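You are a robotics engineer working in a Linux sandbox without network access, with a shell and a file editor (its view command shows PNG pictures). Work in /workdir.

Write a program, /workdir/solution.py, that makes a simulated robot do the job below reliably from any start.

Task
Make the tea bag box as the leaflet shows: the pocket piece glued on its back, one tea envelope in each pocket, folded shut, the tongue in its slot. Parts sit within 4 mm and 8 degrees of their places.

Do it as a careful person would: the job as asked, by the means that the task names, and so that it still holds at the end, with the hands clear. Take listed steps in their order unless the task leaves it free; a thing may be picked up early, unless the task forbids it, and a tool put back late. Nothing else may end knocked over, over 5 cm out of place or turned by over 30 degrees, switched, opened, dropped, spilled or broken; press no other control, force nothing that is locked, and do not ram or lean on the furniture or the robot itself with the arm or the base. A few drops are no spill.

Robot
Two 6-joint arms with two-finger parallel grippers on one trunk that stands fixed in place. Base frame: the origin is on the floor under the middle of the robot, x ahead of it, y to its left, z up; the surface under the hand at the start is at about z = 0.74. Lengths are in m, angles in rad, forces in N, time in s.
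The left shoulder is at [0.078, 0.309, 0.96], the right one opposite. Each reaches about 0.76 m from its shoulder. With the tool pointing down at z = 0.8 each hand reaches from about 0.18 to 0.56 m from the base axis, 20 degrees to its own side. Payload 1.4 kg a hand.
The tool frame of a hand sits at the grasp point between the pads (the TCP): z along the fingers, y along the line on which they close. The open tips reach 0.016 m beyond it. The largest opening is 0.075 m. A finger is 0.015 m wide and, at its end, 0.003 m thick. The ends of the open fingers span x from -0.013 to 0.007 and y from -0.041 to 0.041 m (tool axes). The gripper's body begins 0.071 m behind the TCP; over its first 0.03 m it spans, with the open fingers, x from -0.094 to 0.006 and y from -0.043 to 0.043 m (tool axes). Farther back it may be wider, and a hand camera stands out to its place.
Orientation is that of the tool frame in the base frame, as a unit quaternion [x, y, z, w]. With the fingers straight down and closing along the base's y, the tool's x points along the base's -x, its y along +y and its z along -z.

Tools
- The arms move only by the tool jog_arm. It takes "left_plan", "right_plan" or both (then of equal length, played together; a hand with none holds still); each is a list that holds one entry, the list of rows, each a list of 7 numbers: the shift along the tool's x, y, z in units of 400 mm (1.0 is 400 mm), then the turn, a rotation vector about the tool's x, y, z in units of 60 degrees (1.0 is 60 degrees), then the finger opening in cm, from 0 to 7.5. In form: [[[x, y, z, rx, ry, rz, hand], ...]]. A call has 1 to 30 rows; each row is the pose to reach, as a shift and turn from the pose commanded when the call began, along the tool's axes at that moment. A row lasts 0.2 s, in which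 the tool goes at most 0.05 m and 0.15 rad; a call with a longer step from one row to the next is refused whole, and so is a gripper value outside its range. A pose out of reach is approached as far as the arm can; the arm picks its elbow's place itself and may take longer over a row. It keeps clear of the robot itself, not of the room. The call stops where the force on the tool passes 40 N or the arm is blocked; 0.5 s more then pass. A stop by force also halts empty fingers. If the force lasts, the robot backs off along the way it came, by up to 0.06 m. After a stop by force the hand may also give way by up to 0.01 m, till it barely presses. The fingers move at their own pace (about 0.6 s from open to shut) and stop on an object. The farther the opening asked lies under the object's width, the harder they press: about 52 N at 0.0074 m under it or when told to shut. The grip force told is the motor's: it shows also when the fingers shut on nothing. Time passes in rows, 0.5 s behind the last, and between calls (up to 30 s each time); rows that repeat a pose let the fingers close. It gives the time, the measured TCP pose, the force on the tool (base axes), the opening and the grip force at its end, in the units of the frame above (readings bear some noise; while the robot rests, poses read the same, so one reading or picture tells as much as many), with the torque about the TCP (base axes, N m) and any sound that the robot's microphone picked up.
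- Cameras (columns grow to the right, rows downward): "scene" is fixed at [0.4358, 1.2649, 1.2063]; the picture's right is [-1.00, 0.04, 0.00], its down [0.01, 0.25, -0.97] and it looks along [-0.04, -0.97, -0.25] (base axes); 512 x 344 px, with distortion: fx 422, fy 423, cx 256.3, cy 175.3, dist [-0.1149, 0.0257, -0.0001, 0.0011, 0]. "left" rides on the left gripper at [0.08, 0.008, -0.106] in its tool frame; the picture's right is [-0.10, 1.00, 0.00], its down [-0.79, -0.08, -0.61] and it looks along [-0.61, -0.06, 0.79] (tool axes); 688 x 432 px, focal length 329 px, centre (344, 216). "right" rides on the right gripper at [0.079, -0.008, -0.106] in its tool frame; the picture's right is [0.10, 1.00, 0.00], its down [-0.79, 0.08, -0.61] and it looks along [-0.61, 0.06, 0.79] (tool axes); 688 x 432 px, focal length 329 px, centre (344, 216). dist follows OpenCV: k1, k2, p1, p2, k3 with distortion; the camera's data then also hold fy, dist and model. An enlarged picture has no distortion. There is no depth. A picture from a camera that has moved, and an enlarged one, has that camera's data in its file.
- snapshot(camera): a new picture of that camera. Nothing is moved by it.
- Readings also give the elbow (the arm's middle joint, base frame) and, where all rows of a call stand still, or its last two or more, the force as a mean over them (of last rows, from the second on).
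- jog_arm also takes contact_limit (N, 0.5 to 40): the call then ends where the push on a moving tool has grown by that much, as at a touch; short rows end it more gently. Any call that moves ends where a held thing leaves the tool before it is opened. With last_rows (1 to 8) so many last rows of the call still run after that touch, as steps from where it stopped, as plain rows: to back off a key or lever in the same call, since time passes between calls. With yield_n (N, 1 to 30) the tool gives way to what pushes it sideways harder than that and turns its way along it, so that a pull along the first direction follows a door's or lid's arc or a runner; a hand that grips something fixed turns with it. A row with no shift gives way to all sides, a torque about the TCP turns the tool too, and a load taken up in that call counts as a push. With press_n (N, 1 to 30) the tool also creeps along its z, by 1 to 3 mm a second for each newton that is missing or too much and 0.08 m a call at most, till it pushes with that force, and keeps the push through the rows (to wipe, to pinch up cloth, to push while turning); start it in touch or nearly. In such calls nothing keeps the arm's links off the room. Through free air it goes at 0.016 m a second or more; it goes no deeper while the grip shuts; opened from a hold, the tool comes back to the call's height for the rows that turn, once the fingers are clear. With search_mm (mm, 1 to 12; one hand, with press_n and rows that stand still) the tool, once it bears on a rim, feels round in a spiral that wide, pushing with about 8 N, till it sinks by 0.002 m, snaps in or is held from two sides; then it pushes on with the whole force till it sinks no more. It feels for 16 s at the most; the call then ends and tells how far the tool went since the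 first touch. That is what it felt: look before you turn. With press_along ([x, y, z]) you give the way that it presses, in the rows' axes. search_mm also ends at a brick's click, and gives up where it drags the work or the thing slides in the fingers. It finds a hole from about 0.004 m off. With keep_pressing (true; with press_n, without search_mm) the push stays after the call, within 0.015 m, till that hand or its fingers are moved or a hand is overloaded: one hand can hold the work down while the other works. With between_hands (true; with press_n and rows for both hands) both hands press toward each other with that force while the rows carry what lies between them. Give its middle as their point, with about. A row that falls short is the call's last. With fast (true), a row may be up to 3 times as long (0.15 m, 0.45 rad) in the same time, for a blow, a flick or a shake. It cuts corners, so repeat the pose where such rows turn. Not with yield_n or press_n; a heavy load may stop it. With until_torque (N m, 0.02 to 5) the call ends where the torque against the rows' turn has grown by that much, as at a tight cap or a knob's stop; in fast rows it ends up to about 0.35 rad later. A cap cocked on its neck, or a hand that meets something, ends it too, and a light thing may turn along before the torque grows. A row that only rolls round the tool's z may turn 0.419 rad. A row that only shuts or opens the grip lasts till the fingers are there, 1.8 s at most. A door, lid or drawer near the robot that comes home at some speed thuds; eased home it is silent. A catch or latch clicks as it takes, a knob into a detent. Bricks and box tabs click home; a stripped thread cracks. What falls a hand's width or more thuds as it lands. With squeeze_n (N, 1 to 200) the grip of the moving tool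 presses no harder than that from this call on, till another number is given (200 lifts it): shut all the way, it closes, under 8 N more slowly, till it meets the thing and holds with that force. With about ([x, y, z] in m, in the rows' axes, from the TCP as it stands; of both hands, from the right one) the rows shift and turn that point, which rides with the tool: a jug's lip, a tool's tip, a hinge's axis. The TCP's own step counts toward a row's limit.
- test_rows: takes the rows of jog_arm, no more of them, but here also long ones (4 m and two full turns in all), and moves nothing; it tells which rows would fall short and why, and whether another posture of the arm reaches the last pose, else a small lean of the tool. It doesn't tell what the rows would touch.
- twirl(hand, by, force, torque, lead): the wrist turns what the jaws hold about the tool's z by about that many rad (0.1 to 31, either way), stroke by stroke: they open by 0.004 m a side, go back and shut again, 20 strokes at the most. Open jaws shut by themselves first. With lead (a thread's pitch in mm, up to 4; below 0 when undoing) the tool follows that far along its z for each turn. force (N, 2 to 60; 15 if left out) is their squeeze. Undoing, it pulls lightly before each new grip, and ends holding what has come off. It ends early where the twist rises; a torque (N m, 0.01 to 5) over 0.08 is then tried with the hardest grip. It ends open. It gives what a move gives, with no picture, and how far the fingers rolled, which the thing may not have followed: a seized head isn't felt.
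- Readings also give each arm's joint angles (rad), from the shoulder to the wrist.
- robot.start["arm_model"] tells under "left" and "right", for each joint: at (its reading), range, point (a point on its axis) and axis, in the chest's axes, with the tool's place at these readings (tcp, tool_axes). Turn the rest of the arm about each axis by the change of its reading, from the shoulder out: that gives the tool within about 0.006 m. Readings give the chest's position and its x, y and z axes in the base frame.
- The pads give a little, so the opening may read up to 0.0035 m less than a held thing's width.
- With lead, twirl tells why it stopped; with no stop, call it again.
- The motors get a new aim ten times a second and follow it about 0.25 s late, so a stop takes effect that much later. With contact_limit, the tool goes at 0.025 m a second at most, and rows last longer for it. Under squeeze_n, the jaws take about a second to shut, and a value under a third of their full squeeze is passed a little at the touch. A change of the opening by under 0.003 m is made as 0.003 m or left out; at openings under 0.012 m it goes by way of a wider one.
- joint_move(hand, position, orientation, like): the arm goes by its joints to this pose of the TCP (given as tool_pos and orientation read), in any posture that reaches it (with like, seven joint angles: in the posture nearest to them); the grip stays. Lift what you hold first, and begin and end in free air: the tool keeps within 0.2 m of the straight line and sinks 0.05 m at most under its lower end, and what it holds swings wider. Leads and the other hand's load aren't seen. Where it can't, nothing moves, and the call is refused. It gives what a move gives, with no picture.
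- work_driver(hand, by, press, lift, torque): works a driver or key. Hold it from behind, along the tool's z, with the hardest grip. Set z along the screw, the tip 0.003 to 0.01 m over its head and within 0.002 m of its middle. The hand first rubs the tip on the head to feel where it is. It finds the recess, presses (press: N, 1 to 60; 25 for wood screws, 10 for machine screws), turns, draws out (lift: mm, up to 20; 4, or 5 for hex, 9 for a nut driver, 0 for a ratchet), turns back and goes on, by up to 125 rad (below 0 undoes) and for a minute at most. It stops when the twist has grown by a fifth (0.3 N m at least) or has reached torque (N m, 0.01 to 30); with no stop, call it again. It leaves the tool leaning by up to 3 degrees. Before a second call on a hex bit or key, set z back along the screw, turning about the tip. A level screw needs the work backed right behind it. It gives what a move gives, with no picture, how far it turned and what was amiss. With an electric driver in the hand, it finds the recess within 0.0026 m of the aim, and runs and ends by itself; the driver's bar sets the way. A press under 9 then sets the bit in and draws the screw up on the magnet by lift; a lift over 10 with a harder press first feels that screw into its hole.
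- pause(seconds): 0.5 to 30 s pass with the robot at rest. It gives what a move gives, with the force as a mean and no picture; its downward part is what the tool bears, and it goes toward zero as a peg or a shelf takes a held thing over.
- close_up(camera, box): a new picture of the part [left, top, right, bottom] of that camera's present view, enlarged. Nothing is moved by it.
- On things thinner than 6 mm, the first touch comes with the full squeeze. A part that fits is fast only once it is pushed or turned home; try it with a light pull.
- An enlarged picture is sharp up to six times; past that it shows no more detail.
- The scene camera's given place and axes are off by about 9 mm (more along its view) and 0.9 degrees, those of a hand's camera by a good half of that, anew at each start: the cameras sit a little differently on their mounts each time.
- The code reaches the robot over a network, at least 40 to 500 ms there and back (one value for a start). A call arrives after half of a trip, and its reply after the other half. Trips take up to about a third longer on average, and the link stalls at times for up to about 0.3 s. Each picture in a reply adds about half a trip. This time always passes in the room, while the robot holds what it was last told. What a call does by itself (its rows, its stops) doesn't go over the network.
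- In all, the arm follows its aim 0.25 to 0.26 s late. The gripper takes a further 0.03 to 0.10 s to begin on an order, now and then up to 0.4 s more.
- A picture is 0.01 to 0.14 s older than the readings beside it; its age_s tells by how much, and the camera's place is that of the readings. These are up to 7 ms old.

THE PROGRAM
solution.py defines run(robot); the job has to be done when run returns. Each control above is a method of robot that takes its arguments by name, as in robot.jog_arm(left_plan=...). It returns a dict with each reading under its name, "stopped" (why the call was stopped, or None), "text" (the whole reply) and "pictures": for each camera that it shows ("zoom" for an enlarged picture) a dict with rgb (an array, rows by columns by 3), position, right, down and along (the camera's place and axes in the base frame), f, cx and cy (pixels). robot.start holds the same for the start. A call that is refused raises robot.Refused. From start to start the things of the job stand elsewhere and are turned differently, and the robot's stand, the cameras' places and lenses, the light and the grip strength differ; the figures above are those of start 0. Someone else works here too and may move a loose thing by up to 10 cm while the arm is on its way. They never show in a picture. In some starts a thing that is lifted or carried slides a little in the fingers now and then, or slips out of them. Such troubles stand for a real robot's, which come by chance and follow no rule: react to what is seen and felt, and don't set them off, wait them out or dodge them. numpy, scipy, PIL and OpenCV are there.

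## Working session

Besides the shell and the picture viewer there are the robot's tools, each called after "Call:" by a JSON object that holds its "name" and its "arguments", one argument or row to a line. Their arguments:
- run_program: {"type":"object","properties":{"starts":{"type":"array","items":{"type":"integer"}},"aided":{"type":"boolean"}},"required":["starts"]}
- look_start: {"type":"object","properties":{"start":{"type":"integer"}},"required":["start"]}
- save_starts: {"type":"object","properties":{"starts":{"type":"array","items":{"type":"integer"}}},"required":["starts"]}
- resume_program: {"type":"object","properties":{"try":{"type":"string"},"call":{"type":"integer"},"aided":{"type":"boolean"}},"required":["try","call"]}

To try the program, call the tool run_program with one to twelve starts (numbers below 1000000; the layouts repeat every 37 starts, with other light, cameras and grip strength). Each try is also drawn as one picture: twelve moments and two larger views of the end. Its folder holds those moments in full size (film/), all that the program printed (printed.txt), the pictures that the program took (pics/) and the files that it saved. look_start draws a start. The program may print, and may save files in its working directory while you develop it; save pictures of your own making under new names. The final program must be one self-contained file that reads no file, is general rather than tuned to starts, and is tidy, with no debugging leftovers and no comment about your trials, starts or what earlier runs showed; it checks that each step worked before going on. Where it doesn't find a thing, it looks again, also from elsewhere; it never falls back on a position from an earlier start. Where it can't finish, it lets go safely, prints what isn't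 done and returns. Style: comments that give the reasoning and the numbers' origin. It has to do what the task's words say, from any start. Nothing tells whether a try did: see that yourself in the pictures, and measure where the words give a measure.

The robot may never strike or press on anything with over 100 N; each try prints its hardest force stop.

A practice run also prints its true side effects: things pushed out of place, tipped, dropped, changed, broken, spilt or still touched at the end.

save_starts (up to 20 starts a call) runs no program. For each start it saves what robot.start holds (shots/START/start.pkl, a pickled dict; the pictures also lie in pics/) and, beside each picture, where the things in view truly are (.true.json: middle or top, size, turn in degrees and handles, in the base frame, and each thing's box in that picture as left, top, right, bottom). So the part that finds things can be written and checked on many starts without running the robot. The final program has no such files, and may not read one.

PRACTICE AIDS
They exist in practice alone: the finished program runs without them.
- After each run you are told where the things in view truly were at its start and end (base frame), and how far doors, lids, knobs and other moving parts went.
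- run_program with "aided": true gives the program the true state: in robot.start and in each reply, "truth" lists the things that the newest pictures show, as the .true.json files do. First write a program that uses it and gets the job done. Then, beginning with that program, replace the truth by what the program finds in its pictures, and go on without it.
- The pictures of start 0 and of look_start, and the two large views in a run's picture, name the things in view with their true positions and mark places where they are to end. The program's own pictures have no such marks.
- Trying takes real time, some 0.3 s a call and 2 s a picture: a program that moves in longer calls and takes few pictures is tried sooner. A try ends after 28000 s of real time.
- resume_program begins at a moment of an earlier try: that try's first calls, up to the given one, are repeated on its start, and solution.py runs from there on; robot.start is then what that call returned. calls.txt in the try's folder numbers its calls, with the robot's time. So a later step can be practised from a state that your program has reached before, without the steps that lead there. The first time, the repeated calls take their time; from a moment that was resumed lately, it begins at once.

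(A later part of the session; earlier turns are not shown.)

```bash
cd /workdir && cat src/c_eyes.py src/d_arm.py
```

```text
# ------------------------------------------------------------------------------------------------
# Seeing. Each thing is told from the table by a ratio of colours, which shadows and exposure leave
# alone, and is located by fitting its model's outline to the edges of that ratio.
# ------------------------------------------------------------------------------------------------
# A colour is log(R/G), log(B/G) and -log(G), less the table's. In the first two, card lies near
# (0.14, 0.23) and up to (0.6, 0.1) in its own shade, the envelopes near (-0.6, -0.1), (0, -0.6) and
# (0.1, 0.7), and white near (-0.3, 0.3). For each tint: weights that give 1 about halfway from the
# table, and bounds on the first two.
TINTS = {"card": ((3.7, 3.7, 0), (-0.03, -1), (2, 0.45)), "green": ((-3, 0, 0), (-2, -0.45), (0, 0.15)),
         "yellow": ((0, -3.3, 0), (-0.3, -2), (0.2, 0)), "purple": ((0, 2.4, 0), (-0.08, 0.47), (0.45, 2)),
         "white": ((-2.7, 2.7, 0), (-2, 0.1), (-0.1, 1)), "pale": ((-1.2, 5.5, 0), (-2, 0.1), (0, 1)),
         "dark": ((0, 0, 1.1), (-2, -2), (2, 2))}


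class View:
    """A hand camera's picture with the joint readings and the finger opening that go with it."""

    def __init__(self, arm, picture):
        self.arm, self.q, self.opening = arm, arm.joints_in(picture), arm.width
        self.rgb = np.asarray(picture["rgb"])
        # Pixel centres are whole numbers here; the camera's data count from the picture's corner.
        self.f, self.centre = picture["f"], np.array([picture["cx"], picture["cy"]]) - 0.5
        self.hidden = np.zeros(self.rgb.shape[:2], np.uint8)
        for part in (finger_points(1, self.opening), finger_points(-1, self.opening), HAND_BODY):
            self.hide(part, arm.mount(), 2)
        smooth = cv2.GaussianBlur(self.rgb.astype(np.float32), (0, 0), 0.7) + 8
        logs = np.log(np.dstack([smooth[..., ::2], np.ones_like(self.hidden)]) / smooth[..., 1:2])
        # The table is what lies near (0.28, -0.34).
        wood = logs[(np.abs(logs[..., :2] - (0.32, -0.36)) < (0.12, 0.15)).all(2) & (self.hidden == 0)]
        self.colours = logs - (np.median(wood, 0) if len(wood) > 5000 else np.float32((0.28, -0.34, -4.8)))
        # The same differences without the logarithm: where two colours blur, these mix evenly.
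        self.linear = (np.exp(self.colours) - 1) * smooth[..., 1:2]
        self.colours *= 1 + np.clip(smooth[..., 1:2] - 125, 0, 60) / 100        # bright parts are paler

    @property
    def camera(self):
        return self.arm.camera(self.q)

    def hide(self, points, camera=None, margin=0):
        """Leave out what lies behind the convex body with these corners, and a margin (px) round it."""
        camera = camera or self.camera
        points = points[(camera.inv() @ points)[:, 2] > 0.005]
        if len(points) > 2:
            corners = np.clip(self.pixels(points, camera), -3000, 3000).astype(np.int32)
            cv2.fillConvexPoly(self.hidden, cv2.convexHull(corners), 1)
            cv2.polylines(self.hidden, [cv2.convexHull(corners)], True, 1, 2 * margin + 1)

    def pixels(self, points, camera=None):
        d = (camera or self.camera).inv() @ points
        return self.centre + self.f * d[..., :2] / np.maximum(d[..., 2:], 0.002)

    def rays(self, pixels):
        d = (np.asarray(pixels, float) - self.centre) / self.f
        return np.concatenate([d, np.ones_like(d[..., :1])], -1) @ self.camera.R.T

    def on_level(self, pixels, z):
        """Where the lines of sight through these pixels meet a height."""
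        rays, eye = self.rays(pixels), self.camera.p
        return eye + rays * (z - eye[2]) / np.minimum(rays[..., 2:], -0.02)

    def tint(self, colour):
        return self.colours @ np.float32(TINTS[colour][0])

    def mask(self, colour):
        _, low, high = TINTS[colour]
        within = ((self.colours[..., :2] > low) & (self.colours[..., :2] < high)).all(2)
        within &= (self.rgb.max(2) > 25) | (colour == "dark")
        return ((self.tint(colour) > 1) & within & (self.hidden == 0)).astype(np.uint8)

    def shown(self, points, camera=None):
        """The share of these points that the picture shows, or would show from another place."""
        return np.mean(sample(self.hidden, self.pixels(points, camera), 1) == 0)

    def silhouette(self, shape, points, camera=None, scale=1.0):
        corners = (np.clip(self.pixels(points, camera), -3000, 3000) + 0.5) * scale - 0.5
        corners = np.round(corners * 16).astype(np.int32)
        image = np.zeros([round(n * scale) for n in self.hidden.shape], np.uint8)
        for face in shape.faces:
            cv2.fillConvexPoly(image, corners[face], 1, cv2.LINE_8, 4)
        return image

    def outline(self, shape, points, camera):
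        """Samples of the model's outline, every 3 px: the edges' ends, the share of the way between
        them, the pixels and the outward normals."""
        ends = shape.edges[np.all((camera.inv() @ points)[shape.edges, 2] > 0.02, axis=1)]
        a, b = self.pixels(points, camera)[ends].transpose(1, 0, 2)
        length = np.linalg.norm(b - a, axis=1)
        counts = np.clip(np.round(length / 3), 0, 300).astype(int)
        which = np.repeat(np.arange(len(ends)), counts)
        share = (np.arange(len(which)) - np.repeat(np.cumsum(counts) - counts, counts) + 0.5) / counts[which]
        ends, normals = ends[which], (b - a)[which, ::-1] * (1, -1) / length[which, None]
        pixels = self.pixels(along(points, ends, share), camera)
        keep = sample(self.hidden, pixels, 1) == 0
        ends, share, pixels, normals = ends[keep], share[keep], pixels[keep], normals[keep]
        # Drawn three times as large, the silhouette tells to half a pixel which edges bound it.
        drawn = self.silhouette(shape, points, camera, 3.0)
        left, right = (sample(drawn, (pixels + s * normals + 0.5) * 3 - 0.5, 1) for s in (0.5, -0.5))
        keep = np.nonzero(left != right)[0]
        keep = keep[np.unique(np.round(pixels[keep] / 2.5), axis=0, return_index=True)[1]]
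        return ends[keep], share[keep], pixels[keep], normals[keep] * np.where(left[keep] > 0, -1, 1)[:, None]

    def edges(self, colour, pixels, normals, reach):
        """How far along each normal the colour falls off most steeply; nan where it doesn't."""
        steps = np.arange(-reach - 4, reach + 4.1, 0.5)
        line, rows = pixels[:, None] + steps[:, None] * normals[:, None], np.arange(len(pixels))
        fall, even = (-2 * gaussian_filter1d(map_coordinates(image, [line[..., 1], line[..., 0]], order=1, mode="nearest"),
                                             1.6, axis=1, order=1)
                      for image in (np.minimum(self.tint(colour), 2.2), self.linear @ np.float32(TINTS[colour][0])))
        fall[cv2.dilate(sample(self.hidden, line, 1), np.ones((1, 7), np.uint8)) > 0] = 0
        best = 8 + np.argmax((fall * (1 - 0.5 * (steps / (reach + 3)) ** 2))[:, 8:-8], axis=1)
        found = (fall[rows, best] > 0.15) & (fall[rows, best - 1] > 0) & (fall[rows, best + 1] > 0)
        # In the ratios a dark thing seems a pixel smaller all round; the linear colours put that right.
        best += np.argmax(even[rows[:, None], best[:, None] + np.arange(-3, 4)], axis=1) - 3
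        a, b, c = (even[rows, best + k] for k in (-1, 0, 1))
        return np.where(found, steps[best] + np.clip(0.25 * (a - c) / np.minimum(a - 2 * b + c, -1e-9), -0.5, 0.5), np.nan)


def fingertips(views):
    """The pixels of the two fingers' apexes (left one first) in pictures taken with one opening. They
    are the topmost points of what is dark in nearly all of them, within 22 px of their given place."""
    red = np.percentile([view.rgb[..., 0] for view in views], 70, axis=0).astype(np.float32)
    red, tips = cv2.GaussianBlur(cv2.resize(red, None, fx=4, fy=4, interpolation=cv2.INTER_CUBIC), (0, 0), 2), []
    for side in (-1, 1):
        guess = views[0].pixels(apex(side, views[0].opening), views[0].arm.given_mount)
        x0, y0 = np.round(4 * (guess - (34, 40))).astype(int)
        patch = red[y0:y0 + 4 * 86, x0:x0 + 4 * 68]
        dark, light = np.percentile(patch, 2), np.median(patch[:40])
        _, labels, stats, _ = cv2.connectedComponentsWithStats((patch < (dark + light) / 2).astype(np.uint8))
        rooted = [k for k in np.unique(labels[-1]) if k]
        if light < 1.5 * dark or not rooted:
            raise Trouble("the fingertips are not to be made out")
        rows, columns = np.nonzero(labels == max(rooted, key=lambda k: stats[k, cv2.CC_STAT_AREA]))
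        top, middle = rows.min(), columns[rows < rows.min() + 6].mean()
        tips.append((np.array([x0 + middle, y0 + top - 0.5]) + 0.5) / 4 - 0.5)
    return np.array(tips)


def apex(side, opening):
    return APEX * (1, side, 1) + Y * side * opening / 2


def along(points, ends, share):
    return points[ends[:, 0]] * (1 - share[:, None]) + points[ends[:, 1]] * share[:, None]


def sample(image, pixels, outside):
    """The image at the nearest pixels."""
    x, y = np.round(pixels).astype(int).T
    inside = (x >= 0) & (y >= 0) & (x < image.shape[1]) & (y < image.shape[0])
    values = np.where(inside, image[np.clip(y, 0, image.shape[0] - 1), np.clip(x, 0, image.shape[1] - 1)], outside)
    return np.ascontiguousarray(values.T.astype(image.dtype))


def fit(sights, spread, reaches, extra=None, x=None):
    """Fit parameters x (zero at first, with these standard deviations) to outlines in pictures.
    sights lists (view, shape, colour, place), where place(x) gives the shape's points and the
    camera. Edges are sought within each reach (px) in turn. extra(x) may add more residuals.
    Returns x and, for each sight, the share of its outline that has an edge within 1.5 px."""
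    spread = np.asarray(spread, float)
    x = np.zeros(len(spread)) if x is None else x
    for reach in reaches:
        matches, totals = [], []
        for view, shape, colour, place in sights:
            ends, share, pixels, normals = view.outline(shape, *place(x))
            offset = view.edges(colour, pixels, normals, reach) if len(ends) else np.zeros(0)
            ok = np.isfinite(offset)
            matches.append((ends[ok], share[ok], pixels[ok] + normals[ok] * offset[ok, None], normals[ok]))
            totals.append(len(ends))

        def misses(x):
            result = []
            for (view, _, _, place), (ends, share, found, normals) in zip(sights, matches):
                points, camera = place(x)
                result.append(np.sum((view.pixels(along(points, ends, share), camera) - found) * normals, 1))
            return result

        def residuals(x):
            return np.concatenate(misses(x) + [x / spread] + ([extra(x)] if extra else []))

        count, r = sum(len(m[0]) for m in matches), residuals(x)
        slopes = np.array([(residuals(x + step) - r) * 100 for step in np.diag(spread / 100)]).T
        # Least squares on the linear model, reweighted so that stray edges lose their say.
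        change, weights = np.zeros(len(x)), np.ones(len(r))
        for scale in np.geomspace(reach, max(0.5, reach / 8), 6):
            weights[:count] = 1 / np.sqrt(1 + ((r + slopes @ change)[:count] / scale) ** 2) / max(1, reach / 4)
            change = np.linalg.lstsq(slopes * weights[:, None], -r * weights, rcond=None)[0]
        x = x + change * spread
    return x, np.array([np.sum(np.abs(m) < 1.5) / max(total, 25) for m, total in zip(misses(x), totals)])


FINE, ROUGH = (5, 3, 2), (18, 12, 8, 5, 3, 2)
# What is left open for a thing on the table: the arm's own error in height and tilt is small.
ON_TABLE = (0.02, 0.02, 0.0008, 0.005, 0.005, 0.3)
UNMOVED = (0.002, 0.002, 0.0015, 0.005, 0.005, 0.03)
ROUGHLY_ON_TABLE = (0.03, 0.03, 0.004, 0.02, 0.02, 0.3)


def locate(views, shape, colour, pose, spread=ON_TABLE, reaches=ROUGH, points=None):
    """The pose of a rigid thing near the given one, and the share of its outline that fits."""
    points = shape.points if points is None else points
    sights = [(v, shape, colour, lambda x, camera=v.camera: (pose.nudged(x) @ points, camera)) for v in views]
    x, shares = fit(sights, spread, reaches)
    return pose.nudged(x), shares.max()


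def locate_box(views, pose, angles, spread, slack, reaches=ROUGH):
    """The same for the box, with the angles of its creases, which may be off by about slack (degrees)."""
    sights = [(v, BOX, "card", lambda x, camera=v.camera: (pose.nudged(x) @ BOX.folded(angles + x[6:]), camera)) for v in views]
    x, shares = fit(sights, np.r_[spread, slack * np.ones(5)], reaches)
    return pose.nudged(x), angles + x[6:], shares.max()


def locate_held(view, marks, held):
    """The same for a thing in the view's own hand, in the tool's frame; marks lists (shape, its points,
    colour). Between the pads it can slide along x and z and turn about y: such changes are tried."""
    camera, best = view.arm.mount(), (0.0, held)
    for dx, dz, dr in [(0, 0, 0), (0, 0.012, 0), (0.012, 0, 0), (-0.012, 0, 0), (0, 0, 0.3), (0, 0, -0.3)]:
        start = Pose().nudged(np.array([dx, 0, dz, 0, dr, 0])) @ held
        sights = [(view, shape, colour, lambda x, points=points: (Pose().nudged(x) @ start @ points, camera))
                  for shape, points, colour in marks]
        x, shares = fit(sights, (0.005, 0.001, 0.005, 0.01, 0.1, 0.01), ROUGH)
        best = max(best, (shares.mean() - 0.1 * (best[0] > 0), Pose().nudged(x) @ start), key=lambda entry: entry[0])
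        if best[0] > 0.7:
            break
    return best[1], best[0]


def unmoved(before, view, region):
    """Whether the fine shading inside a region matches best at the same height in both pictures."""
    logs = [np.log(v.rgb[..., 0].astype(np.float32) + 8) for v in (before, view)]
    a, b = (np.tanh(10 * (cv2.GaussianBlur(g, (0, 0), 1) - cv2.GaussianBlur(g, (0, 0), 3))) for g in logs)
    region = cv2.erode(region & (1 - view.hidden), np.ones((7, 7), np.uint8)) > 0
    match = [np.corrcoef(a[region], np.roll(b, k, 0)[region])[0, 1] for k in range(-8, 9)]
    note("  unmoved", np.argmax(match) - 8, max(match))  # DEV
    return abs(np.argmax(match) - 8) <= 1 and max(match) > 0.5


def search(view, shape, points, mask, stances, turns, allowed):
    """Candidates [(overlap, pose)], best first, for a thing that may be at any allowed place, in one
    of the stances (poses at the right height) and turned in any way. Each blob of the mask is
    compared with the model's silhouette, in a picture of a quarter the size."""
    camera, scale = view.camera, 0.25
    mask, hidden = (cv2.resize(m.astype(np.float32), None, fx=scale, fy=scale, interpolation=cv2.INTER_AREA) > 0.3
                    for m in (mask, view.hidden))
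    count, labels = cv2.connectedComponents(cv2.morphologyEx(mask.astype(np.uint8), cv2.MORPH_CLOSE, np.ones((3, 3), np.uint8)))
    middle, found = (points.min(0) + points.max(0)) / 2, []

    def centre_of(region, z):
        rows, columns = np.nonzero(region)
        return view.on_level((np.array([columns.mean(), rows.mean()]) + 0.5) / scale - 0.5, z)

    for k in range(1, count):
        blob = np.zeros(mask.shape, np.uint8)       # filled, since labels and glue make holes in it
        cv2.fillConvexPoly(blob, cv2.convexHull(cv2.findNonZero((labels == k).astype(np.uint8))), 1)
        blob = (blob > 0) & ~hidden
        for stance in stances if blob.sum() > 15 else []:
            z = (stance @ middle)[2]
            target = centre_of(blob, z)
            for angle in turns if allowed(target) else []:
                pose = Pose(R=about(Z, angle)) @ stance
                pose = pose.shifted(target - pose @ middle)
                for last in [False] * 4 + [True]:
                    drawn = (view.silhouette(shape, pose @ points, camera, scale) > 0) & ~hidden
                    if not drawn.any():
                        break
                    if last:
                        found.append((np.sum(drawn & (mask | blob)) / np.sum(drawn | blob), pose))
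                    else:
                        pose = pose.shifted(target - centre_of(drawn, z))
    return sorted(found, key=lambda entry: -entry[0])


# ------------------------------------------------------------------------------------------------
# The arms. The readings come from the motors, so the true pose is modelled: an offset in each joint,
# a shift and tilt of the arm's foot, a shift and turn of the camera on its mount, a shift of the hand.
# Bench.calibrate finds these numbers; all poses outside this class are true poses.
# ------------------------------------------------------------------------------------------------
class Trouble(Exception):
    """A step has not worked, or cannot be done as things stand."""


ERROR_SPREAD = np.r_[0.01, [0.04] * 5, [0.008] * 3, [0.015] * 2, [0.005] * 3, [0.008] * 3, 0.0015, 0.0015, 0.004]
# The joints give under the hand's weight, by so many rad for each metre of its lever (measured).
GIVE = np.array([0, 0.017, 0.014, 0.08, 0.09, 0])
# Balls (x, y, z, radius in mm, tool frame) that cover the hand's body, its motor and its camera.
HAND_BALLS = np.array([(x, y, -82, 27) for x in (-70, -44, -16) for y in (-26, 26)]
                      + [(-44, 0, z, 36) for z in (-115, -145, -175)]
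                      + [(80, 0, -106, 25), (50, 0, -116, 14), (20, 0, -124, 14)]) * MM

FINGER_BALLS = np.array([(x, 0.8 * r, z, r) for x, z, r in (
    (-3, 11, 4), (-3, -5, 8), (-22, -8, 8), (-5, -30, 12), (-42, -30, 12), (-5, -50, 14), (-75, -52, 14))]) * MM


class Arm:
    def __init__(self, robot, hand):
        self.robot, self.hand, self.chain = robot, hand, Chain(robot.start, hand)
        self.error = np.zeros(len(ERROR_SPREAD))
        self.note(robot.start)
        self.given_mount = self.chain.forward(self.q).inv() @ self.camera_in(robot.start["pictures"][hand])
        self.command = self.q           # the joint angles of the pose last commanded
        self.trim = np.zeros(6)         # what has to be commanded on top to arrive, in the joints
        self.goal = self.pose
        self.opening = 7.5 if self.width > 0.07 else 100 * self.width       # as commanded, cm
        self.load = np.zeros((0, 3))    # points of the held thing, in the tool's frame

    def note(self, reply):
        read = Pose(reply[self.hand + "_tool_pos"], Rotation.from_quat(reply[self.hand + "_orientation"]).as_matrix())
        self.q = self.chain.inverse(read)[0]
        self.width, self.squeeze = reply[self.hand + "_width"], reply[self.hand + "_gripper_force"]
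        self.force = np.array(reply[self.hand + "_force"])

    @staticmethod
    def camera_in(picture):
        u, _, vt = np.linalg.svd(np.array([picture["right"], picture["down"], picture["along"]]).T)
        return Pose(picture["position"], u @ vt)

    def joints_in(self, picture):
        return self.chain.inverse(self.camera_in(picture) @ self.given_mount.inv())[0]

    def offsets(self, q, error):
        """True minus read joint angles."""
        tool, points, axes = self.chain.forward(q, True)
        lever = tool @ vec(-35, 0, -95) - points
        return error[:6] + GIVE * (lever[:, 0] * axes[:, 1] - lever[:, 1] * axes[:, 0])

    def foot(self, error):
        R = turn(np.r_[error[9:11], 0])
        return Pose(self.chain.base - R @ self.chain.base + error[6:9], R)

    def tool(self, q, error=None):
        error = self.error if error is None else error
        return self.foot(error) @ self.chain.forward(q + self.offsets(q, error)) @ Pose(error[17:])

    def mount(self, error=None):
        return self.given_mount.nudged((self.error if error is None else error)[11:17])

    def camera(self, q, error=None):
        return self.tool(q, error) @ self.mount(error)

    @property
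    def pose(self):
        return self.tool(self.q)

    def joints_for(self, pose):
        """The readings at which the tool truly has this pose."""
        q, room = self.chain.inverse(self.foot(self.error).inv() @ pose @ Pose(-self.error[17:]))
        if room < -0.1 or self.room(pose) < -0.01:
            raise Trouble(f"the {self.hand} hand cannot reach {pose}")
        return q - self.offsets(q, self.error)

    def room(self, pose):
        """How far (rad) the pose is from the end of the arm's range, whichever way it is read."""
        q, room = self.chain.inverse(self.foot(self.error).inv() @ pose @ Pose(-self.error[17:]))
        q = q - self.error[:6]
        return min(room, np.min(q - self.chain.limits[:, 0]), np.min(self.chain.limits[:, 1] - q))

    def balls(self, q, opening=None):
        """Balls (x, y, z, radius) at these joint angles: those of the hand's body and the forearm,
        and those of the fingers and their load."""
        tool, points, _ = self.chain.forward(q + self.error[:6], True)
        tool, points = self.foot(self.error) @ tool @ Pose(self.error[17:]), self.foot(self.error) @ points
        half = (self.width if opening is None else opening) / 2
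        fingers = np.r_[FINGER_BALLS + (0, half, 0, 0), (FINGER_BALLS + (0, half, 0, 0)) * (1, -1, 1, 1),
                        np.c_[self.load, np.zeros(len(self.load))]]
        links = [(*points[4], 0.042), (*points[3], 0.045)] + [
            (*(points[3] + (points[2] - points[3]) * s), 0.036) for s in (0.25, 0.5, 0.75, 1)]
        return np.r_[np.c_[tool @ HAND_BALLS[:, :3], HAND_BALLS[:, 3]], links], np.c_[tool @ fingers[:, :3], fingers[:, 3]]

    def bulk(self):
        return np.concatenate(self.balls(self.q))

    def play(self, path, **options):
        """Command these joint angles, one a row. False if the call was stopped."""
        for first in range(0, len(path), 30):
            origin, part = self.chain.forward(self.command).inv(), path[first:first + 30]
            steps = [origin @ self.chain.forward(q) for q in part]
            rows = [[*map(float, step.p / 0.4), *map(float, rotvec(step.R) / np.radians(60)), float(self.opening)]
                    for step in steps]
            reply = self.robot.jog_arm(**{self.hand + "_plan": [rows]}, **options)
            self.note(reply)
            if reply["stopped"]:
                self.command, self.goal = self.q, self.pose
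                return False
            self.command = part[-1]
        return True

    def through(self, joints, step=0.03, **options):
        """Pass through these joint readings, in rows of at most step and 0.12 rad (the limit is 0.15)."""
        path, low, high = [self.command], self.chain.limits[:, 0] + 0.005, self.chain.limits[:, 1] - 0.005
        for q in joints:
            a, b = path[-1], np.clip(q + self.trim, low, high)
            poses = [self.chain.forward(a + (b - a) * s) for s in np.linspace(0, 1, 6)]
            moves = np.array([n.minus(p) for p, n in zip(poses, poses[1:])]) * 5
            rows = int(max(np.linalg.norm(moves[:, :3], axis=1).max() / step,
                           np.linalg.norm(moves[:, 3:], axis=1).max() / 0.12)) + 1
            path += [a + (b - a) * (i + 1) / rows for i in range(rows)]
        self.goal = self.tool(joints[-1])
        return self.play(path[1:], **options)

    def go(self, *poses, step=0.02, **options):
        """Straight lines from the last goal through these poses. False if the call was stopped."""
        joints, at = [], self.goal
        for pose in poses:
            d = pose.minus(at)
            count = int(max(np.linalg.norm(d[:3]) / step, np.linalg.norm(d[3:]) / 0.1) * 1.05) + 1
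            joints += [self.joints_for(at.nudged(d * (i + 1) / count)) for i in range(count)]
            at = pose
        done = self.through(joints, step * 1.5, **options)
        if done:
            self.goal = poses[-1]
        return done

    def settle(self, within=0.0005, tries=5):
        """The joints' friction leaves the tool off its goal: add what is missing to the command."""
        goal = self.goal
        for _ in range(tries):
            miss = goal.minus(self.pose)
            if np.linalg.norm(miss[:3]) < within and np.linalg.norm(miss[3:]) < within * 20:
                break
            self.trim = np.clip(self.trim + 0.8 * (self.joints_for(goal) - self.q), -0.025, 0.025)
            if not self.go(goal):
                break

    def creep(self, *poses, step=0.006):
        """Along straight lines in short calls, each of which makes up for the lag of the one before."""
        for pose in poses:
            start, d = self.goal, pose.minus(self.goal)
            count = int(max(np.linalg.norm(d[:3]) / step, np.linalg.norm(d[3:]) / (10 * step))) + 1
            for i in range(count):
                self.trim = np.clip(self.trim + 0.5 * (self.joints_for(self.goal) - self.q), -0.025, 0.025)
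                if not self.go(start.nudged(d * (i + 1) / count), step=step / 2):
                    raise Trouble(f"the {self.hand} hand was stopped")

    def press(self, way, force, reach):
        """Step along a direction until the tool pushes with this force. Returns the push, or None if
        nothing is met. The force reading holds the joints' friction, so only its growth counts."""
        free = None
        for _ in range(round(reach / 0.0015)):
            self.go(self.goal.shifted(way * 0.0015))
            free = -self.force @ way if free is None else free
            if -self.force @ way - free > force:
                return -self.force @ way - free
        return None

    def fingers(self, cm, **options):
        """Set the opening and wait until the fingers have stopped."""
        self.opening = cm
        for _ in range(8):
            before = self.width
            self.play([self.command] * 2, **options)
            if abs(self.width - cm / 100) < 0.0012 or (abs(self.width - before) < 0.0003 and self.squeeze > 1.5):
                break

    def rest(self):
        """The arm creeps on for a second or so after a move: wait until it stands."""
        for _ in range(6):
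            before = self.q
            self.note(self.robot.pause(seconds=0.5))
            if np.abs(self.q - before).max() < 0.002:
                break

    def look(self):
        """A picture; it is older than its readings, so the arm has to be at rest."""
        self.rest()
        return View(self, self.robot.snapshot(camera=self.hand)["pictures"][self.hand])
```

```bash
cd /workdir && cat src/e_room.py src/f_survey.py
```

```text
# ------------------------------------------------------------------------------------------------
# The room. The robot does not keep clear of it by itself, so each thing is kept as a block.
# ------------------------------------------------------------------------------------------------
def block(pose, points):
    """The block round some points of a frame: (pose of its middle, half sizes)."""
    low, high = np.min(points, 0), np.max(points, 0)
    return pose @ Pose((low + high) / 2), (high - low) / 2


def first_good(options, ease, what):
    """The first option with an ease of 1, or else the best."""
    best = (0.15, None)
    for option in options:
        best = max(best, (ease(option), option), key=lambda entry: entry[0])
        if best[0] >= 1:
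            break
    note("  ease", what, best[0])  # DEV
    if best[1] is None:
        raise Trouble(f"no room to {what}")
    return best[1]


class Room:
    def __init__(self, arms):
        self.arms = arms
        # The plate that the arms stand on, as the cameras show it.
        self.blocks = {"plate": block(Pose(), [(-0.3, -0.45, 0.7), (0.16, 0.45, 0.87)])}

    def gap(self, balls, without=(), beside=None):
        """The least distance from these balls to the table, the blocks and another set of balls."""
        gaps = [] if "table" in without else [balls[:, 2] - TABLE - balls[:, 3]]
        for name, (pose, half) in self.blocks.items():
            if name not in without:
                out = np.abs(pose.inv() @ balls[:, :3]) - half
                gaps.append(np.linalg.norm(np.maximum(out, 0), axis=1) + np.minimum(out.max(1), 0) - balls[:, 3])
        if beside is not None:
            apart = np.linalg.norm(balls[:, None, :3] - beside[:, :3], axis=2) - beside[:, 3]
            gaps.append(apart.min(1) - balls[:, 3])
        return np.min(gaps)

    def other(self, arm):
        return self.arms["left" if arm.hand == "right" else "right"]

    def ease(self, arm, poses, near=(), opening=None, beside=None):
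        """How comfortably the arm takes all these poses: 1 stands for 0.1 rad left in every joint
        and 15 mm round the hand, and below 0 a pose is out of reach or touches something. The
        fingers and their load may come close to the things named in near."""
        least = np.inf
        for pose in poses:
            least = min(least, arm.room(pose) / 0.1)
            if least <= 0:
                return least
        for pose in poses:
            body, fingers = arm.balls(arm.joints_for(pose), opening)
            least = min(least, self.gap(body, (), beside) / 0.015, self.gap(fingers, near, beside) / 0.015)
            if least <= 0:
                break
        return least

    def travel(self, arm, pose, step=0.035):
        """Take the arm by its joints to a pose; it rises at either end as far as it must to keep clear."""
        other = self.other(arm)
        beside, ends = other.bulk(), (arm.joints_for(arm.goal), arm.joints_for(pose))
        opening = max(arm.width, arm.opening / 100)

        def gap(q):
            return self.gap(np.concatenate(arm.balls(q, opening)), beside=beside)

        def raised(q, height):
            """Straight up, and as far back toward the arm's base as its reach asks for."""
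            at = arm.tool(q)
            for back in (0, 0.03, 0.06, 0.1, 0.15, 0.2):
                above = at.shifted(Z * height + unit((arm.chain.base - at.p) * (1, 1, 0)) * back)
                if arm.room(above) > 0.02:
                    return [arm.joints_for(above)]
            return [np.clip(q - np.array([0, 3, 0, 0, 0, 0]) * height, *arm.chain.limits.T)]

        wanted, best = min(0.02, gap(ends[0]) - 0.002, gap(ends[1]) - 0.002), (-np.inf, None)
        heights = (0, 0.03, 0.07, 0.12, 0.18)
        for up, down in sorted(((a, b) for a in heights for b in heights), key=sum):
            way = [ends[0], *(raised(ends[0], up) if up else []), *(raised(ends[1], down) if down else []), ends[1]]
            path = [a + (b - a) * s for a, b in zip(way, way[1:])
                    for s in np.linspace(0, 1, int(np.abs(b - a).max() / 0.06) + 3)]
            # Away from the ends a full 20 mm is asked for, since things may not be quite where they seem.
            tips = np.array([arm.chain.forward(q).p for q in path])
            away = np.minimum(*(np.linalg.norm(tips - tips[k], axis=1) for k in (0, -1)))
            spare = min(gap(q) - min(0.02, wanted + max(0, d - 0.02) / 4) for q, d in zip(path, away))
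            best = max(best, (spare, way), key=lambda entry: entry[0])
            if spare >= 0:
                break
        if best[0] < -0.012:
            raise Trouble(f"no clear way for the {arm.hand} hand")
        arm.trim = np.zeros(6)
        if not arm.through(best[1][1:], step):
            raise Trouble(f"the {arm.hand} hand was stopped on its way")
        arm.goal = pose


# ------------------------------------------------------------------------------------------------
# Finding the things, and calibrating the arms on the flat blank.
# ------------------------------------------------------------------------------------------------
UPRIGHT = about(Y, 90)          # x down, and z (the inside, or the label) level
BOARD_TOP = TABLE + 0.008
# How each thing can stand or lie: its shape and its pose, apart from its place and heading.
STANCES = {
    "box": [(BLANK, Pose(Z * (TABLE + CARD * MM)))],
    "piece": [(PIECE, Pose(Z * (BOARD_TOP + 0.0445), UPRIGHT)), (PIECE, Pose(Z * TABLE))],
    "bottle": [(HOLSTERED, Pose(Z * (BOARD_TOP + 0.012)))],
    "hole": [(HOLE, Pose(Z * (BOARD_TOP + 0.012)))],
    **{colour: [(RACKED, Pose(Z * (BOARD_TOP + 0.034), UPRIGHT)), (ENVELOPE, Pose(Z * (TABLE + 0.0025)))]
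       for colour in ORDER}}
COLOURS = {"box": "card", "piece": "card", "bottle": "pale", "hole": "dark", **{colour: colour for colour in ORDER}}


BLANK_ENDS = [np.array([(u, v, 0) for v in range(-30, 31, 10)]) * MM for u in (-116, FRONT_END)]
BLANK_MARKS = np.array([(u, v, 0) for u in (-116, 25, FRONT_END) for v in (-40, 40)]) * MM


def facing(point, R, distance):
    """The pose with these axes at which the hand's camera has the point at some distance, in the
    upper middle of its picture (22 degrees off the fingers' line), where the fingers hide nothing."""
    return Pose(point - R @ (vec(80, 0, -106) + distance * np.array([-0.375, 0, 0.927])), R)


class Bench:
    """The two arms, the room, and where each thing was last seen."""

    def __init__(self, robot):
        self.robot = robot
        self.arms = {hand: Arm(robot, hand) for hand in ("left", "right")}
        self.left, self.right = self.arms["left"], self.arms["right"]
        self.room = Room(self.arms)
        self.where = {}
        self.angles = FLAT.copy()       # the creases' angles, degrees
        self.glued = False

    def stance(self, name, pose):
        """The shape that a thing shows in a pose, and the pose set exactly upright or flat."""
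        shape, stance = max(STANCES[name], key=lambda entry: entry[1].R[2] @ pose.R[2])
        return shape, Pose((*pose.p[:2], stance.p[2]), about(Z, heading(pose.R[:, 1]) - 90) @ stance.R)

    def model(self, name, pose):
        """The shape that a thing shows in a pose, and its points."""
        if name == "box":
            shape = BOX if self.glued else BLANK
            return shape, shape.folded(self.angles)
        shape = self.stance(name, pose)[0]
        return shape, shape.points

    def put(self, name, pose):
        """Note where a thing is; None if it is in a hand or has become part of the box."""
        if name in ORDER and pose is not None and pose.R[0, 2] > 0.5:
            pose = pose @ Pose(R=about(X, 180))         # in the rack, the labels face the robot
        self.where[name] = pose
        self.room.blocks.pop(name, None)
        if pose is not None:
            self.room.blocks[name] = block(pose, self.model(name, pose)[1])

    def look(self, arm):
        view, other = arm.look(), self.room.other(arm)
        corners = np.array([(x, y, z) for x in (-1, 1) for y in (-1, 1) for z in (-1, 1)]) * 0.85
        for ball in other.bulk():
            view.hide(ball[:3] + corners * ball[3])
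        return view

    def park(self, arm):
        """Up and to the arm's own side, with the fingers down."""
        self.room.travel(arm, Pose((0.27, np.sign(arm.chain.base[1]) * 0.33, 0.98), pointing(0, 10)))

    def plausible(self, name, p):
        """Whether a thing can be at p. At first the glue board is on the blank's left and the rack on
        its right; later nothing is behind the leaflet's foot, whose drawings would pass for parts."""
        if "far side" in self.room.blocks:
            return 0.15 < p[0] < self.room.blocks["far side"][0].p[0] - self.room.blocks["far side"][1][0] - 0.04 and abs(p[1]) < 0.6
        if name == "box" or "box" not in self.where:
            return name == "box" and 0.2 < p[0] < 0.65 and abs(p[1]) < 0.28
        dx, dy = (p - self.where["box"].p)[:2]
        if name == "bottle":
            return "piece" in self.where and 0.06 < np.linalg.norm((p - self.where["piece"].p)[:2]) < 0.25 and -0.1 < dx < 0.2 and 0.14 < dy < 0.42
        return abs(dx) < 0.2 and 0.13 < (dy if name == "piece" else -dy) < 0.42

    def spot(self, view, name, stances=None):
        """(score, pose) of the best match for a thing anywhere in a picture; the score is 0 if none."""
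        colour, best = COLOURS[name], (0.0, None)
        mask = view.mask(colour)
        if name == "box" or name in ORDER:             # white labels and the flap's white lining
            mask |= view.mask("white") & cv2.dilate(mask, np.ones((15, 15), np.uint8))
        for _, stance in stances or STANCES[name]:
            shape, points = self.model(name, stance)
            turns = [0] if name in ("bottle", "hole") else range(0, 180 if name in ORDER else 360, 10)
            tried = []
            for overlap, pose in search(view, shape, points, mask, [stance], turns, lambda p: self.plausible(name, p)):
                if overlap < 0.4 or len(tried) == 4:
                    break
                if any(np.linalg.norm(pose.minus(p) * (20, 20, 20, 1, 1, 1)) < 0.6 for p in tried):
                    continue
                tried.append(pose)
                pose, share = locate([view], shape, colour, pose, ROUGHLY_ON_TABLE, points=points)
                if name != "box" or self.right_way_round(view, pose):
                    score = share * min(1, overlap / 0.7) * min(1, 0.2 + view.shown(pose @ points))
                    best = max(best, (score, pose), key=lambda entry: entry[0])
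        return best

    def right_way_round(self, view, pose):
        """The blank's two ends look much alike in outline, but the flap's inside is mostly white."""
        lining = np.array([(u, v, 0) for u in range(-110, -90, 2) for v in range(-30, 31, 2)]) * MM
        lining = pose @ panel_frames(self.angles)[FLAP + 1] @ lining
        white = sample(view.mask("white"), view.pixels(lining), 0).mean()
        return white > 0.2 * max(view.shown(lining), 0.4) or (self.glued and view.shown(lining) < 0.4)

    def survey_poses(self, arm):
        """Views of the whole table from high up, the likeliest first."""
        side = np.sign(arm.chain.base[1])
        return [Pose((x, side * y, z), pointing(side * yaw, pitch)) for x, y, z, yaw, pitch in (
            (0.28, 0.17, 0.98, 0, 0), (0.34, 0.27, 1.0, 0, 10), (0.25, 0.26, 1.0, -40, -5),
            (0.36, 0.15, 1.0, 35, 5), (0.4, 0.2, 1.02, -20, 20))]

    def find(self, names, arms, untouched=False):
        """Look over the table until each of the named things has been seen well."""
        best = {name: (0.0, None) for name in names}
        for k in range(5):
            for arm in arms:
                if all(score > 0.7 for score, _ in best.values()):
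                    break
                try:
                    self.room.travel(arm, self.survey_poses(arm)[k])
                except Trouble:
                    continue
                view = self.look(arm)
                for name in names:
                    if best[name][0] > 0.85:
                        continue
                    best[name] = max(best[name], self.spot(view, name, STANCES[name][:1] if untouched else None), key=lambda entry: entry[0])
                    note("  spot", arm.hand, name, *best[name])  # DEV
                    if best[name][0] > 0.45:
                        self.put(name, best[name][1])
        for name, (score, _) in best.items():
            if score <= 0.45:
                raise Trouble(f"the {name} is not to be seen")

    def sight(self, view, name):
        """Bring a thing's pose up to date from a picture; returns how far it was from where it was thought."""
        before = self.where[name]
        shape, points = self.model(name, before)
        pose, share = locate([view], shape, COLOURS[name], self.stance(name, before)[1], points=points)
        if np.linalg.norm(pose.p - before.p) < 0.008 and share > 0.5:
            # It has not been moved, so what this picture leaves open is to stay as it was.
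            pose, share = max((pose, share - 0.1), locate([view], shape, COLOURS[name], self.stance(name, before)[1], UNMOVED, points=points),
                              key=lambda entry: entry[1])
        elif share < 0.7:
            score, found = self.spot(view, name)
            if score > max(share, 0.5):
                shape, points = self.model(name, found)
                pose, share = locate([view], shape, COLOURS[name], self.stance(name, found)[1], points=points)
        note("  sight", name, share, pose, pose.minus(before)[:3] / MM)  # DEV
        if share < 0.5:
            raise Trouble(f"the {name} is not where it was")
        self.put(name, pose)
        return np.linalg.norm(self.where[name] @ points - before @ points, axis=1).mean()

    def close_look(self, arm, name):
        """A picture of a thing from close by."""
        points = self.where[name] @ self.model(name, self.where[name])[1]
        middle, beside = (points.min(0) + points.max(0)) / 2, self.room.other(arm).bulk()
        ahead = heading(middle - arm.chain.base)
        poses = [facing(middle, pointing(ahead + yaw, pitch), distance)
                 for distance in (0.24, 0.28) for yaw in (0, -30, 30, -60, 60) for pitch in (10, 25, 40)]
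        self.room.travel(arm, first_good(poses, lambda p: self.room.ease(arm, [p], beside=beside) / 1.5, f"look at the {name}"))
        return self.look(arm)

    def survey(self):
        """Raise the hands, find the blank, calibrate on it, and then find everything else."""
        for arm in self.arms.values():
            arm.opening = 7.5
            arm.go(arm.pose.shifted(Z * np.clip(0.95 - arm.pose.p[2], 0.001, 0.15)))
        self.find(["box"], [self.left, self.right])
        # Until they have been seen, the things on the boards are given all the space they can be in.
        x, y, _ = self.where["box"].p
        self.room.blocks.update({"left side": block(Pose(), [(0.2, y + 0.11, 0.7), (1.0, 0.8, 0.87)]),
                                 "right side": block(Pose(), [(0.2, y - 0.11, 0.7), (1.0, -0.8, 0.82)]),
                                 "middle": block(Pose(), [(0.2, -0.8, 0.7), (1.0, 0.8, 0.76)]),
                                 "leaflet": block(Pose((x + 0.17, y, TABLE), about(Y, 25)), [(0, -0.4, 0), (0.3, 0.4, 0.3)])})
        self.calibrate()
        self.find(["piece"], [self.left], True)
        # The bottle is pale and hard to pick out from afar: it is looked at where it should be, behind the piece.
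        self.put("bottle", Pose((*(self.where["piece"] @ vec(0, 0, -124.6))[:2], BOARD_TOP + 0.012)))
        self.sight(self.close_look(self.left, "bottle"), "bottle")
        self.find(ORDER, [self.right], True)
        del self.room.blocks["right side"], self.room.blocks["middle"]
        self.note_boards()

    def note_boards(self):
        """The boards (300 x 120 mm) lie under their things. The leaflet's stand (420 mm wide, leaning
        back) and the tea things are behind and beside them; all of that space is left alone."""
        where, blocks = self.where, self.room.blocks
        bottle, far, near = where["bottle"].p, where["green"].p, where["yellow"].p
        glue = Pose((*bottle[:2], TABLE), about(Z, heading(bottle - where["piece"] @ vec(0, 0, 18))))
        rack = Pose((*(far + near)[:2] / 2, TABLE), about(Z, heading(far - near)))
        blocks["holder"] = block(glue, [vec(-22, -22, 0), vec(22, 22, 50)])
        glue = glue @ Pose(vec(-85, 0, 0))
        blocks["glue board"], blocks["rack"] = block(glue, BOARD.points), block(rack, BOARD.points)
        for u in (-90, 0, 90):
            blocks[f"bars {u}"] = block(rack, [vec(u - 10, -36, 0), vec(u + 10, 36, 26)])
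        x, y = (glue.p + rack.p)[:2] / 2
        blocks["leaflet"] = block(Pose((x + 0.17, y - 0.07, TABLE), about(Y, 25)), [(0, -0.25, 0), (0.3, 0.25, 0.3)])
        blocks["far side"] = block(Pose(), [(x + 0.23, -0.7, 0.7), (1.0, 0.8, 0.9)])
        blocks["left side"] = block(Pose(), [(0.2, glue.p[1] + 0.13, 0.7), (1.0, 0.8, 0.80)])

    def views_of_blank(self, arm, count):
        """[(view, the pixels of the blank's marks)], in postures that differ as much as they can. Both ends of
        the blank have to show, and the first view leaves the widest margin round it."""
        other, view, found, taken = self.room.other(arm), self.look(arm), [], []
        for k in range(count + 4):
            if k < 2:
                blank, margin = self.where["box"], 18 if k else 45
                corners = blank @ (np.array([(u, v, 0) for u in (-124 - margin, 173 + margin)
                                             for v in (-40 - margin, 0, 40 + margin)]) * MM)
                poses = [facing(blank @ vec(u, v, 0), pointing(yaw, pitch, roll), distance) for u, v, yaw, pitch, roll, distance
                         in np.random.default_rng(0).uniform((-50, -40, -150, -45, -50, 0.19), (100, 40, 150, 50, 50, 0.35), (2500, 6))]
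                # From behind x = 0.18 the plate under the arms would be in the way.
                poses = [p for p in poses if (p @ arm.mount()).p[0] > 0.18 and arm.room(p) > 0.15]
                shown = np.array([view.shown(corners, p @ arm.mount()) for p in poses])
                poses = [(s, p) for s, p in zip(shown, poses)
                         if s > 0.6 and self.room.ease(arm, [p], beside=other.bulk()) > 1.5]
                if not poses:
                    raise Trouble(f"the {arm.hand} hand has no room to look at the blank")
                shown, joints = np.array([s for s, _ in poses]), np.array([arm.joints_for(p) for _, p in poses])
            if taken:
                apart = np.linalg.norm((joints[:, None] - taken) * (2, 1.5, 1.5, 1, 1, 0.5), axis=2).min(1)
                choice = np.argmax(apart * shown ** 3)
            else:
                choice = np.argmax(shown - 0.2 * np.array([p.R[2, 2] for _, p in poses]))
            taken.append(joints[choice])
            self.room.travel(arm, poses[choice][1])
            view = self.look(arm)
            score, pose = self.spot(view, "box")
            if score > 0.5:
                pose, share = locate([view], BLANK, "card", pose, (0.02, 0.02, 0.02, 0.05, 0.05, 0.1))
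                if k == 0:
                    self.put("box", self.stance("box", pose)[1])
                if share > 0.8 and min(view.shown(pose @ end) for end in BLANK_ENDS) > 0.4:
                    found.append((view, view.pixels(pose @ BLANK_MARKS)))
            note("  view", arm.hand, len(poses), shown[choice], score, pose, len(found))  # DEV
            if len(found) == count:
                break
        if len(found) < count - 3:
            raise Trouble("the blank is not where it was seen")
        return found

    def fit_errors(self, seen):
        """Fit both arms' errors and the blank's place to the blank's corners in many pictures, and to
        the fingertips, which show how the cameras sit on the hands."""
        blank, n = self.where["box"], len(ERROR_SPREAD)
        part = {self.left: slice(0, n), self.right: slice(n, 2 * n)}
        tips = [(views[0], fingertips(views)) for views in ([view for view, _ in seen if view.arm is arm] for arm in part)]
        spread = np.r_[ERROR_SPREAD, ERROR_SPREAD, 0.03, 0.03, 0.1]

        def blank_at(x):
            return Pose((*(blank.p[:2] + x[-3:-1]), TABLE + CARD * MM), about(Z, blank.yaw + np.degrees(x[-1])))

        def misses(x):
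            """In units of their scatter: 1 px for the corners, since the joints have play."""
            result = [view.pixels(blank_at(x) @ BLANK_MARKS, view.arm.camera(view.q, x[part[view.arm]])) - pixels
                      for view, pixels in seen]
            for view, pixels in tips:
                a, b = view.pixels([apex(-1, view.opening), apex(1, view.opening)], view.arm.mount(x[part[view.arm]])) - pixels
                result.append(np.r_[(a + b) / 0.3, (a - b) / 0.5])
            return result

        x = np.zeros(len(spread))
        for loss in ("linear", "soft_l1"):
            x = spread * least_squares(lambda s: np.concatenate([m.ravel() for m in misses(s * spread)] + [s]),
                                       x / spread, loss=loss, f_scale=2, max_nfev=6).x
        scatter = [np.sqrt(np.mean(m ** 2)) for m in misses(x)[:len(seen)]]
        note("calibrated", blank_at(x), np.percentile(scatter, (50, 80, 100)), *misses(x)[len(seen):])  # DEV
        if np.percentile(scatter, 85) > 3:
            raise Trouble("the pictures of the blank do not agree")
        for arm in part:
            arm.error = x[part[arm]]
            arm.goal = arm.tool(arm.command - arm.trim)
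            note("  ", arm.hand, np.degrees(arm.error[:6]), arm.error[6:11] / MM, arm.error[11:14] / MM, np.degrees(arm.error[14:17]), arm.error[17:] / MM)  # DEV
        self.put("box", blank_at(x))

    def calibrate(self):
        seen = []
        for arm in (self.right, self.left):
            self.park(self.room.other(arm))
            seen += self.views_of_blank(arm, 12)
        self.fit_errors(seen)
```

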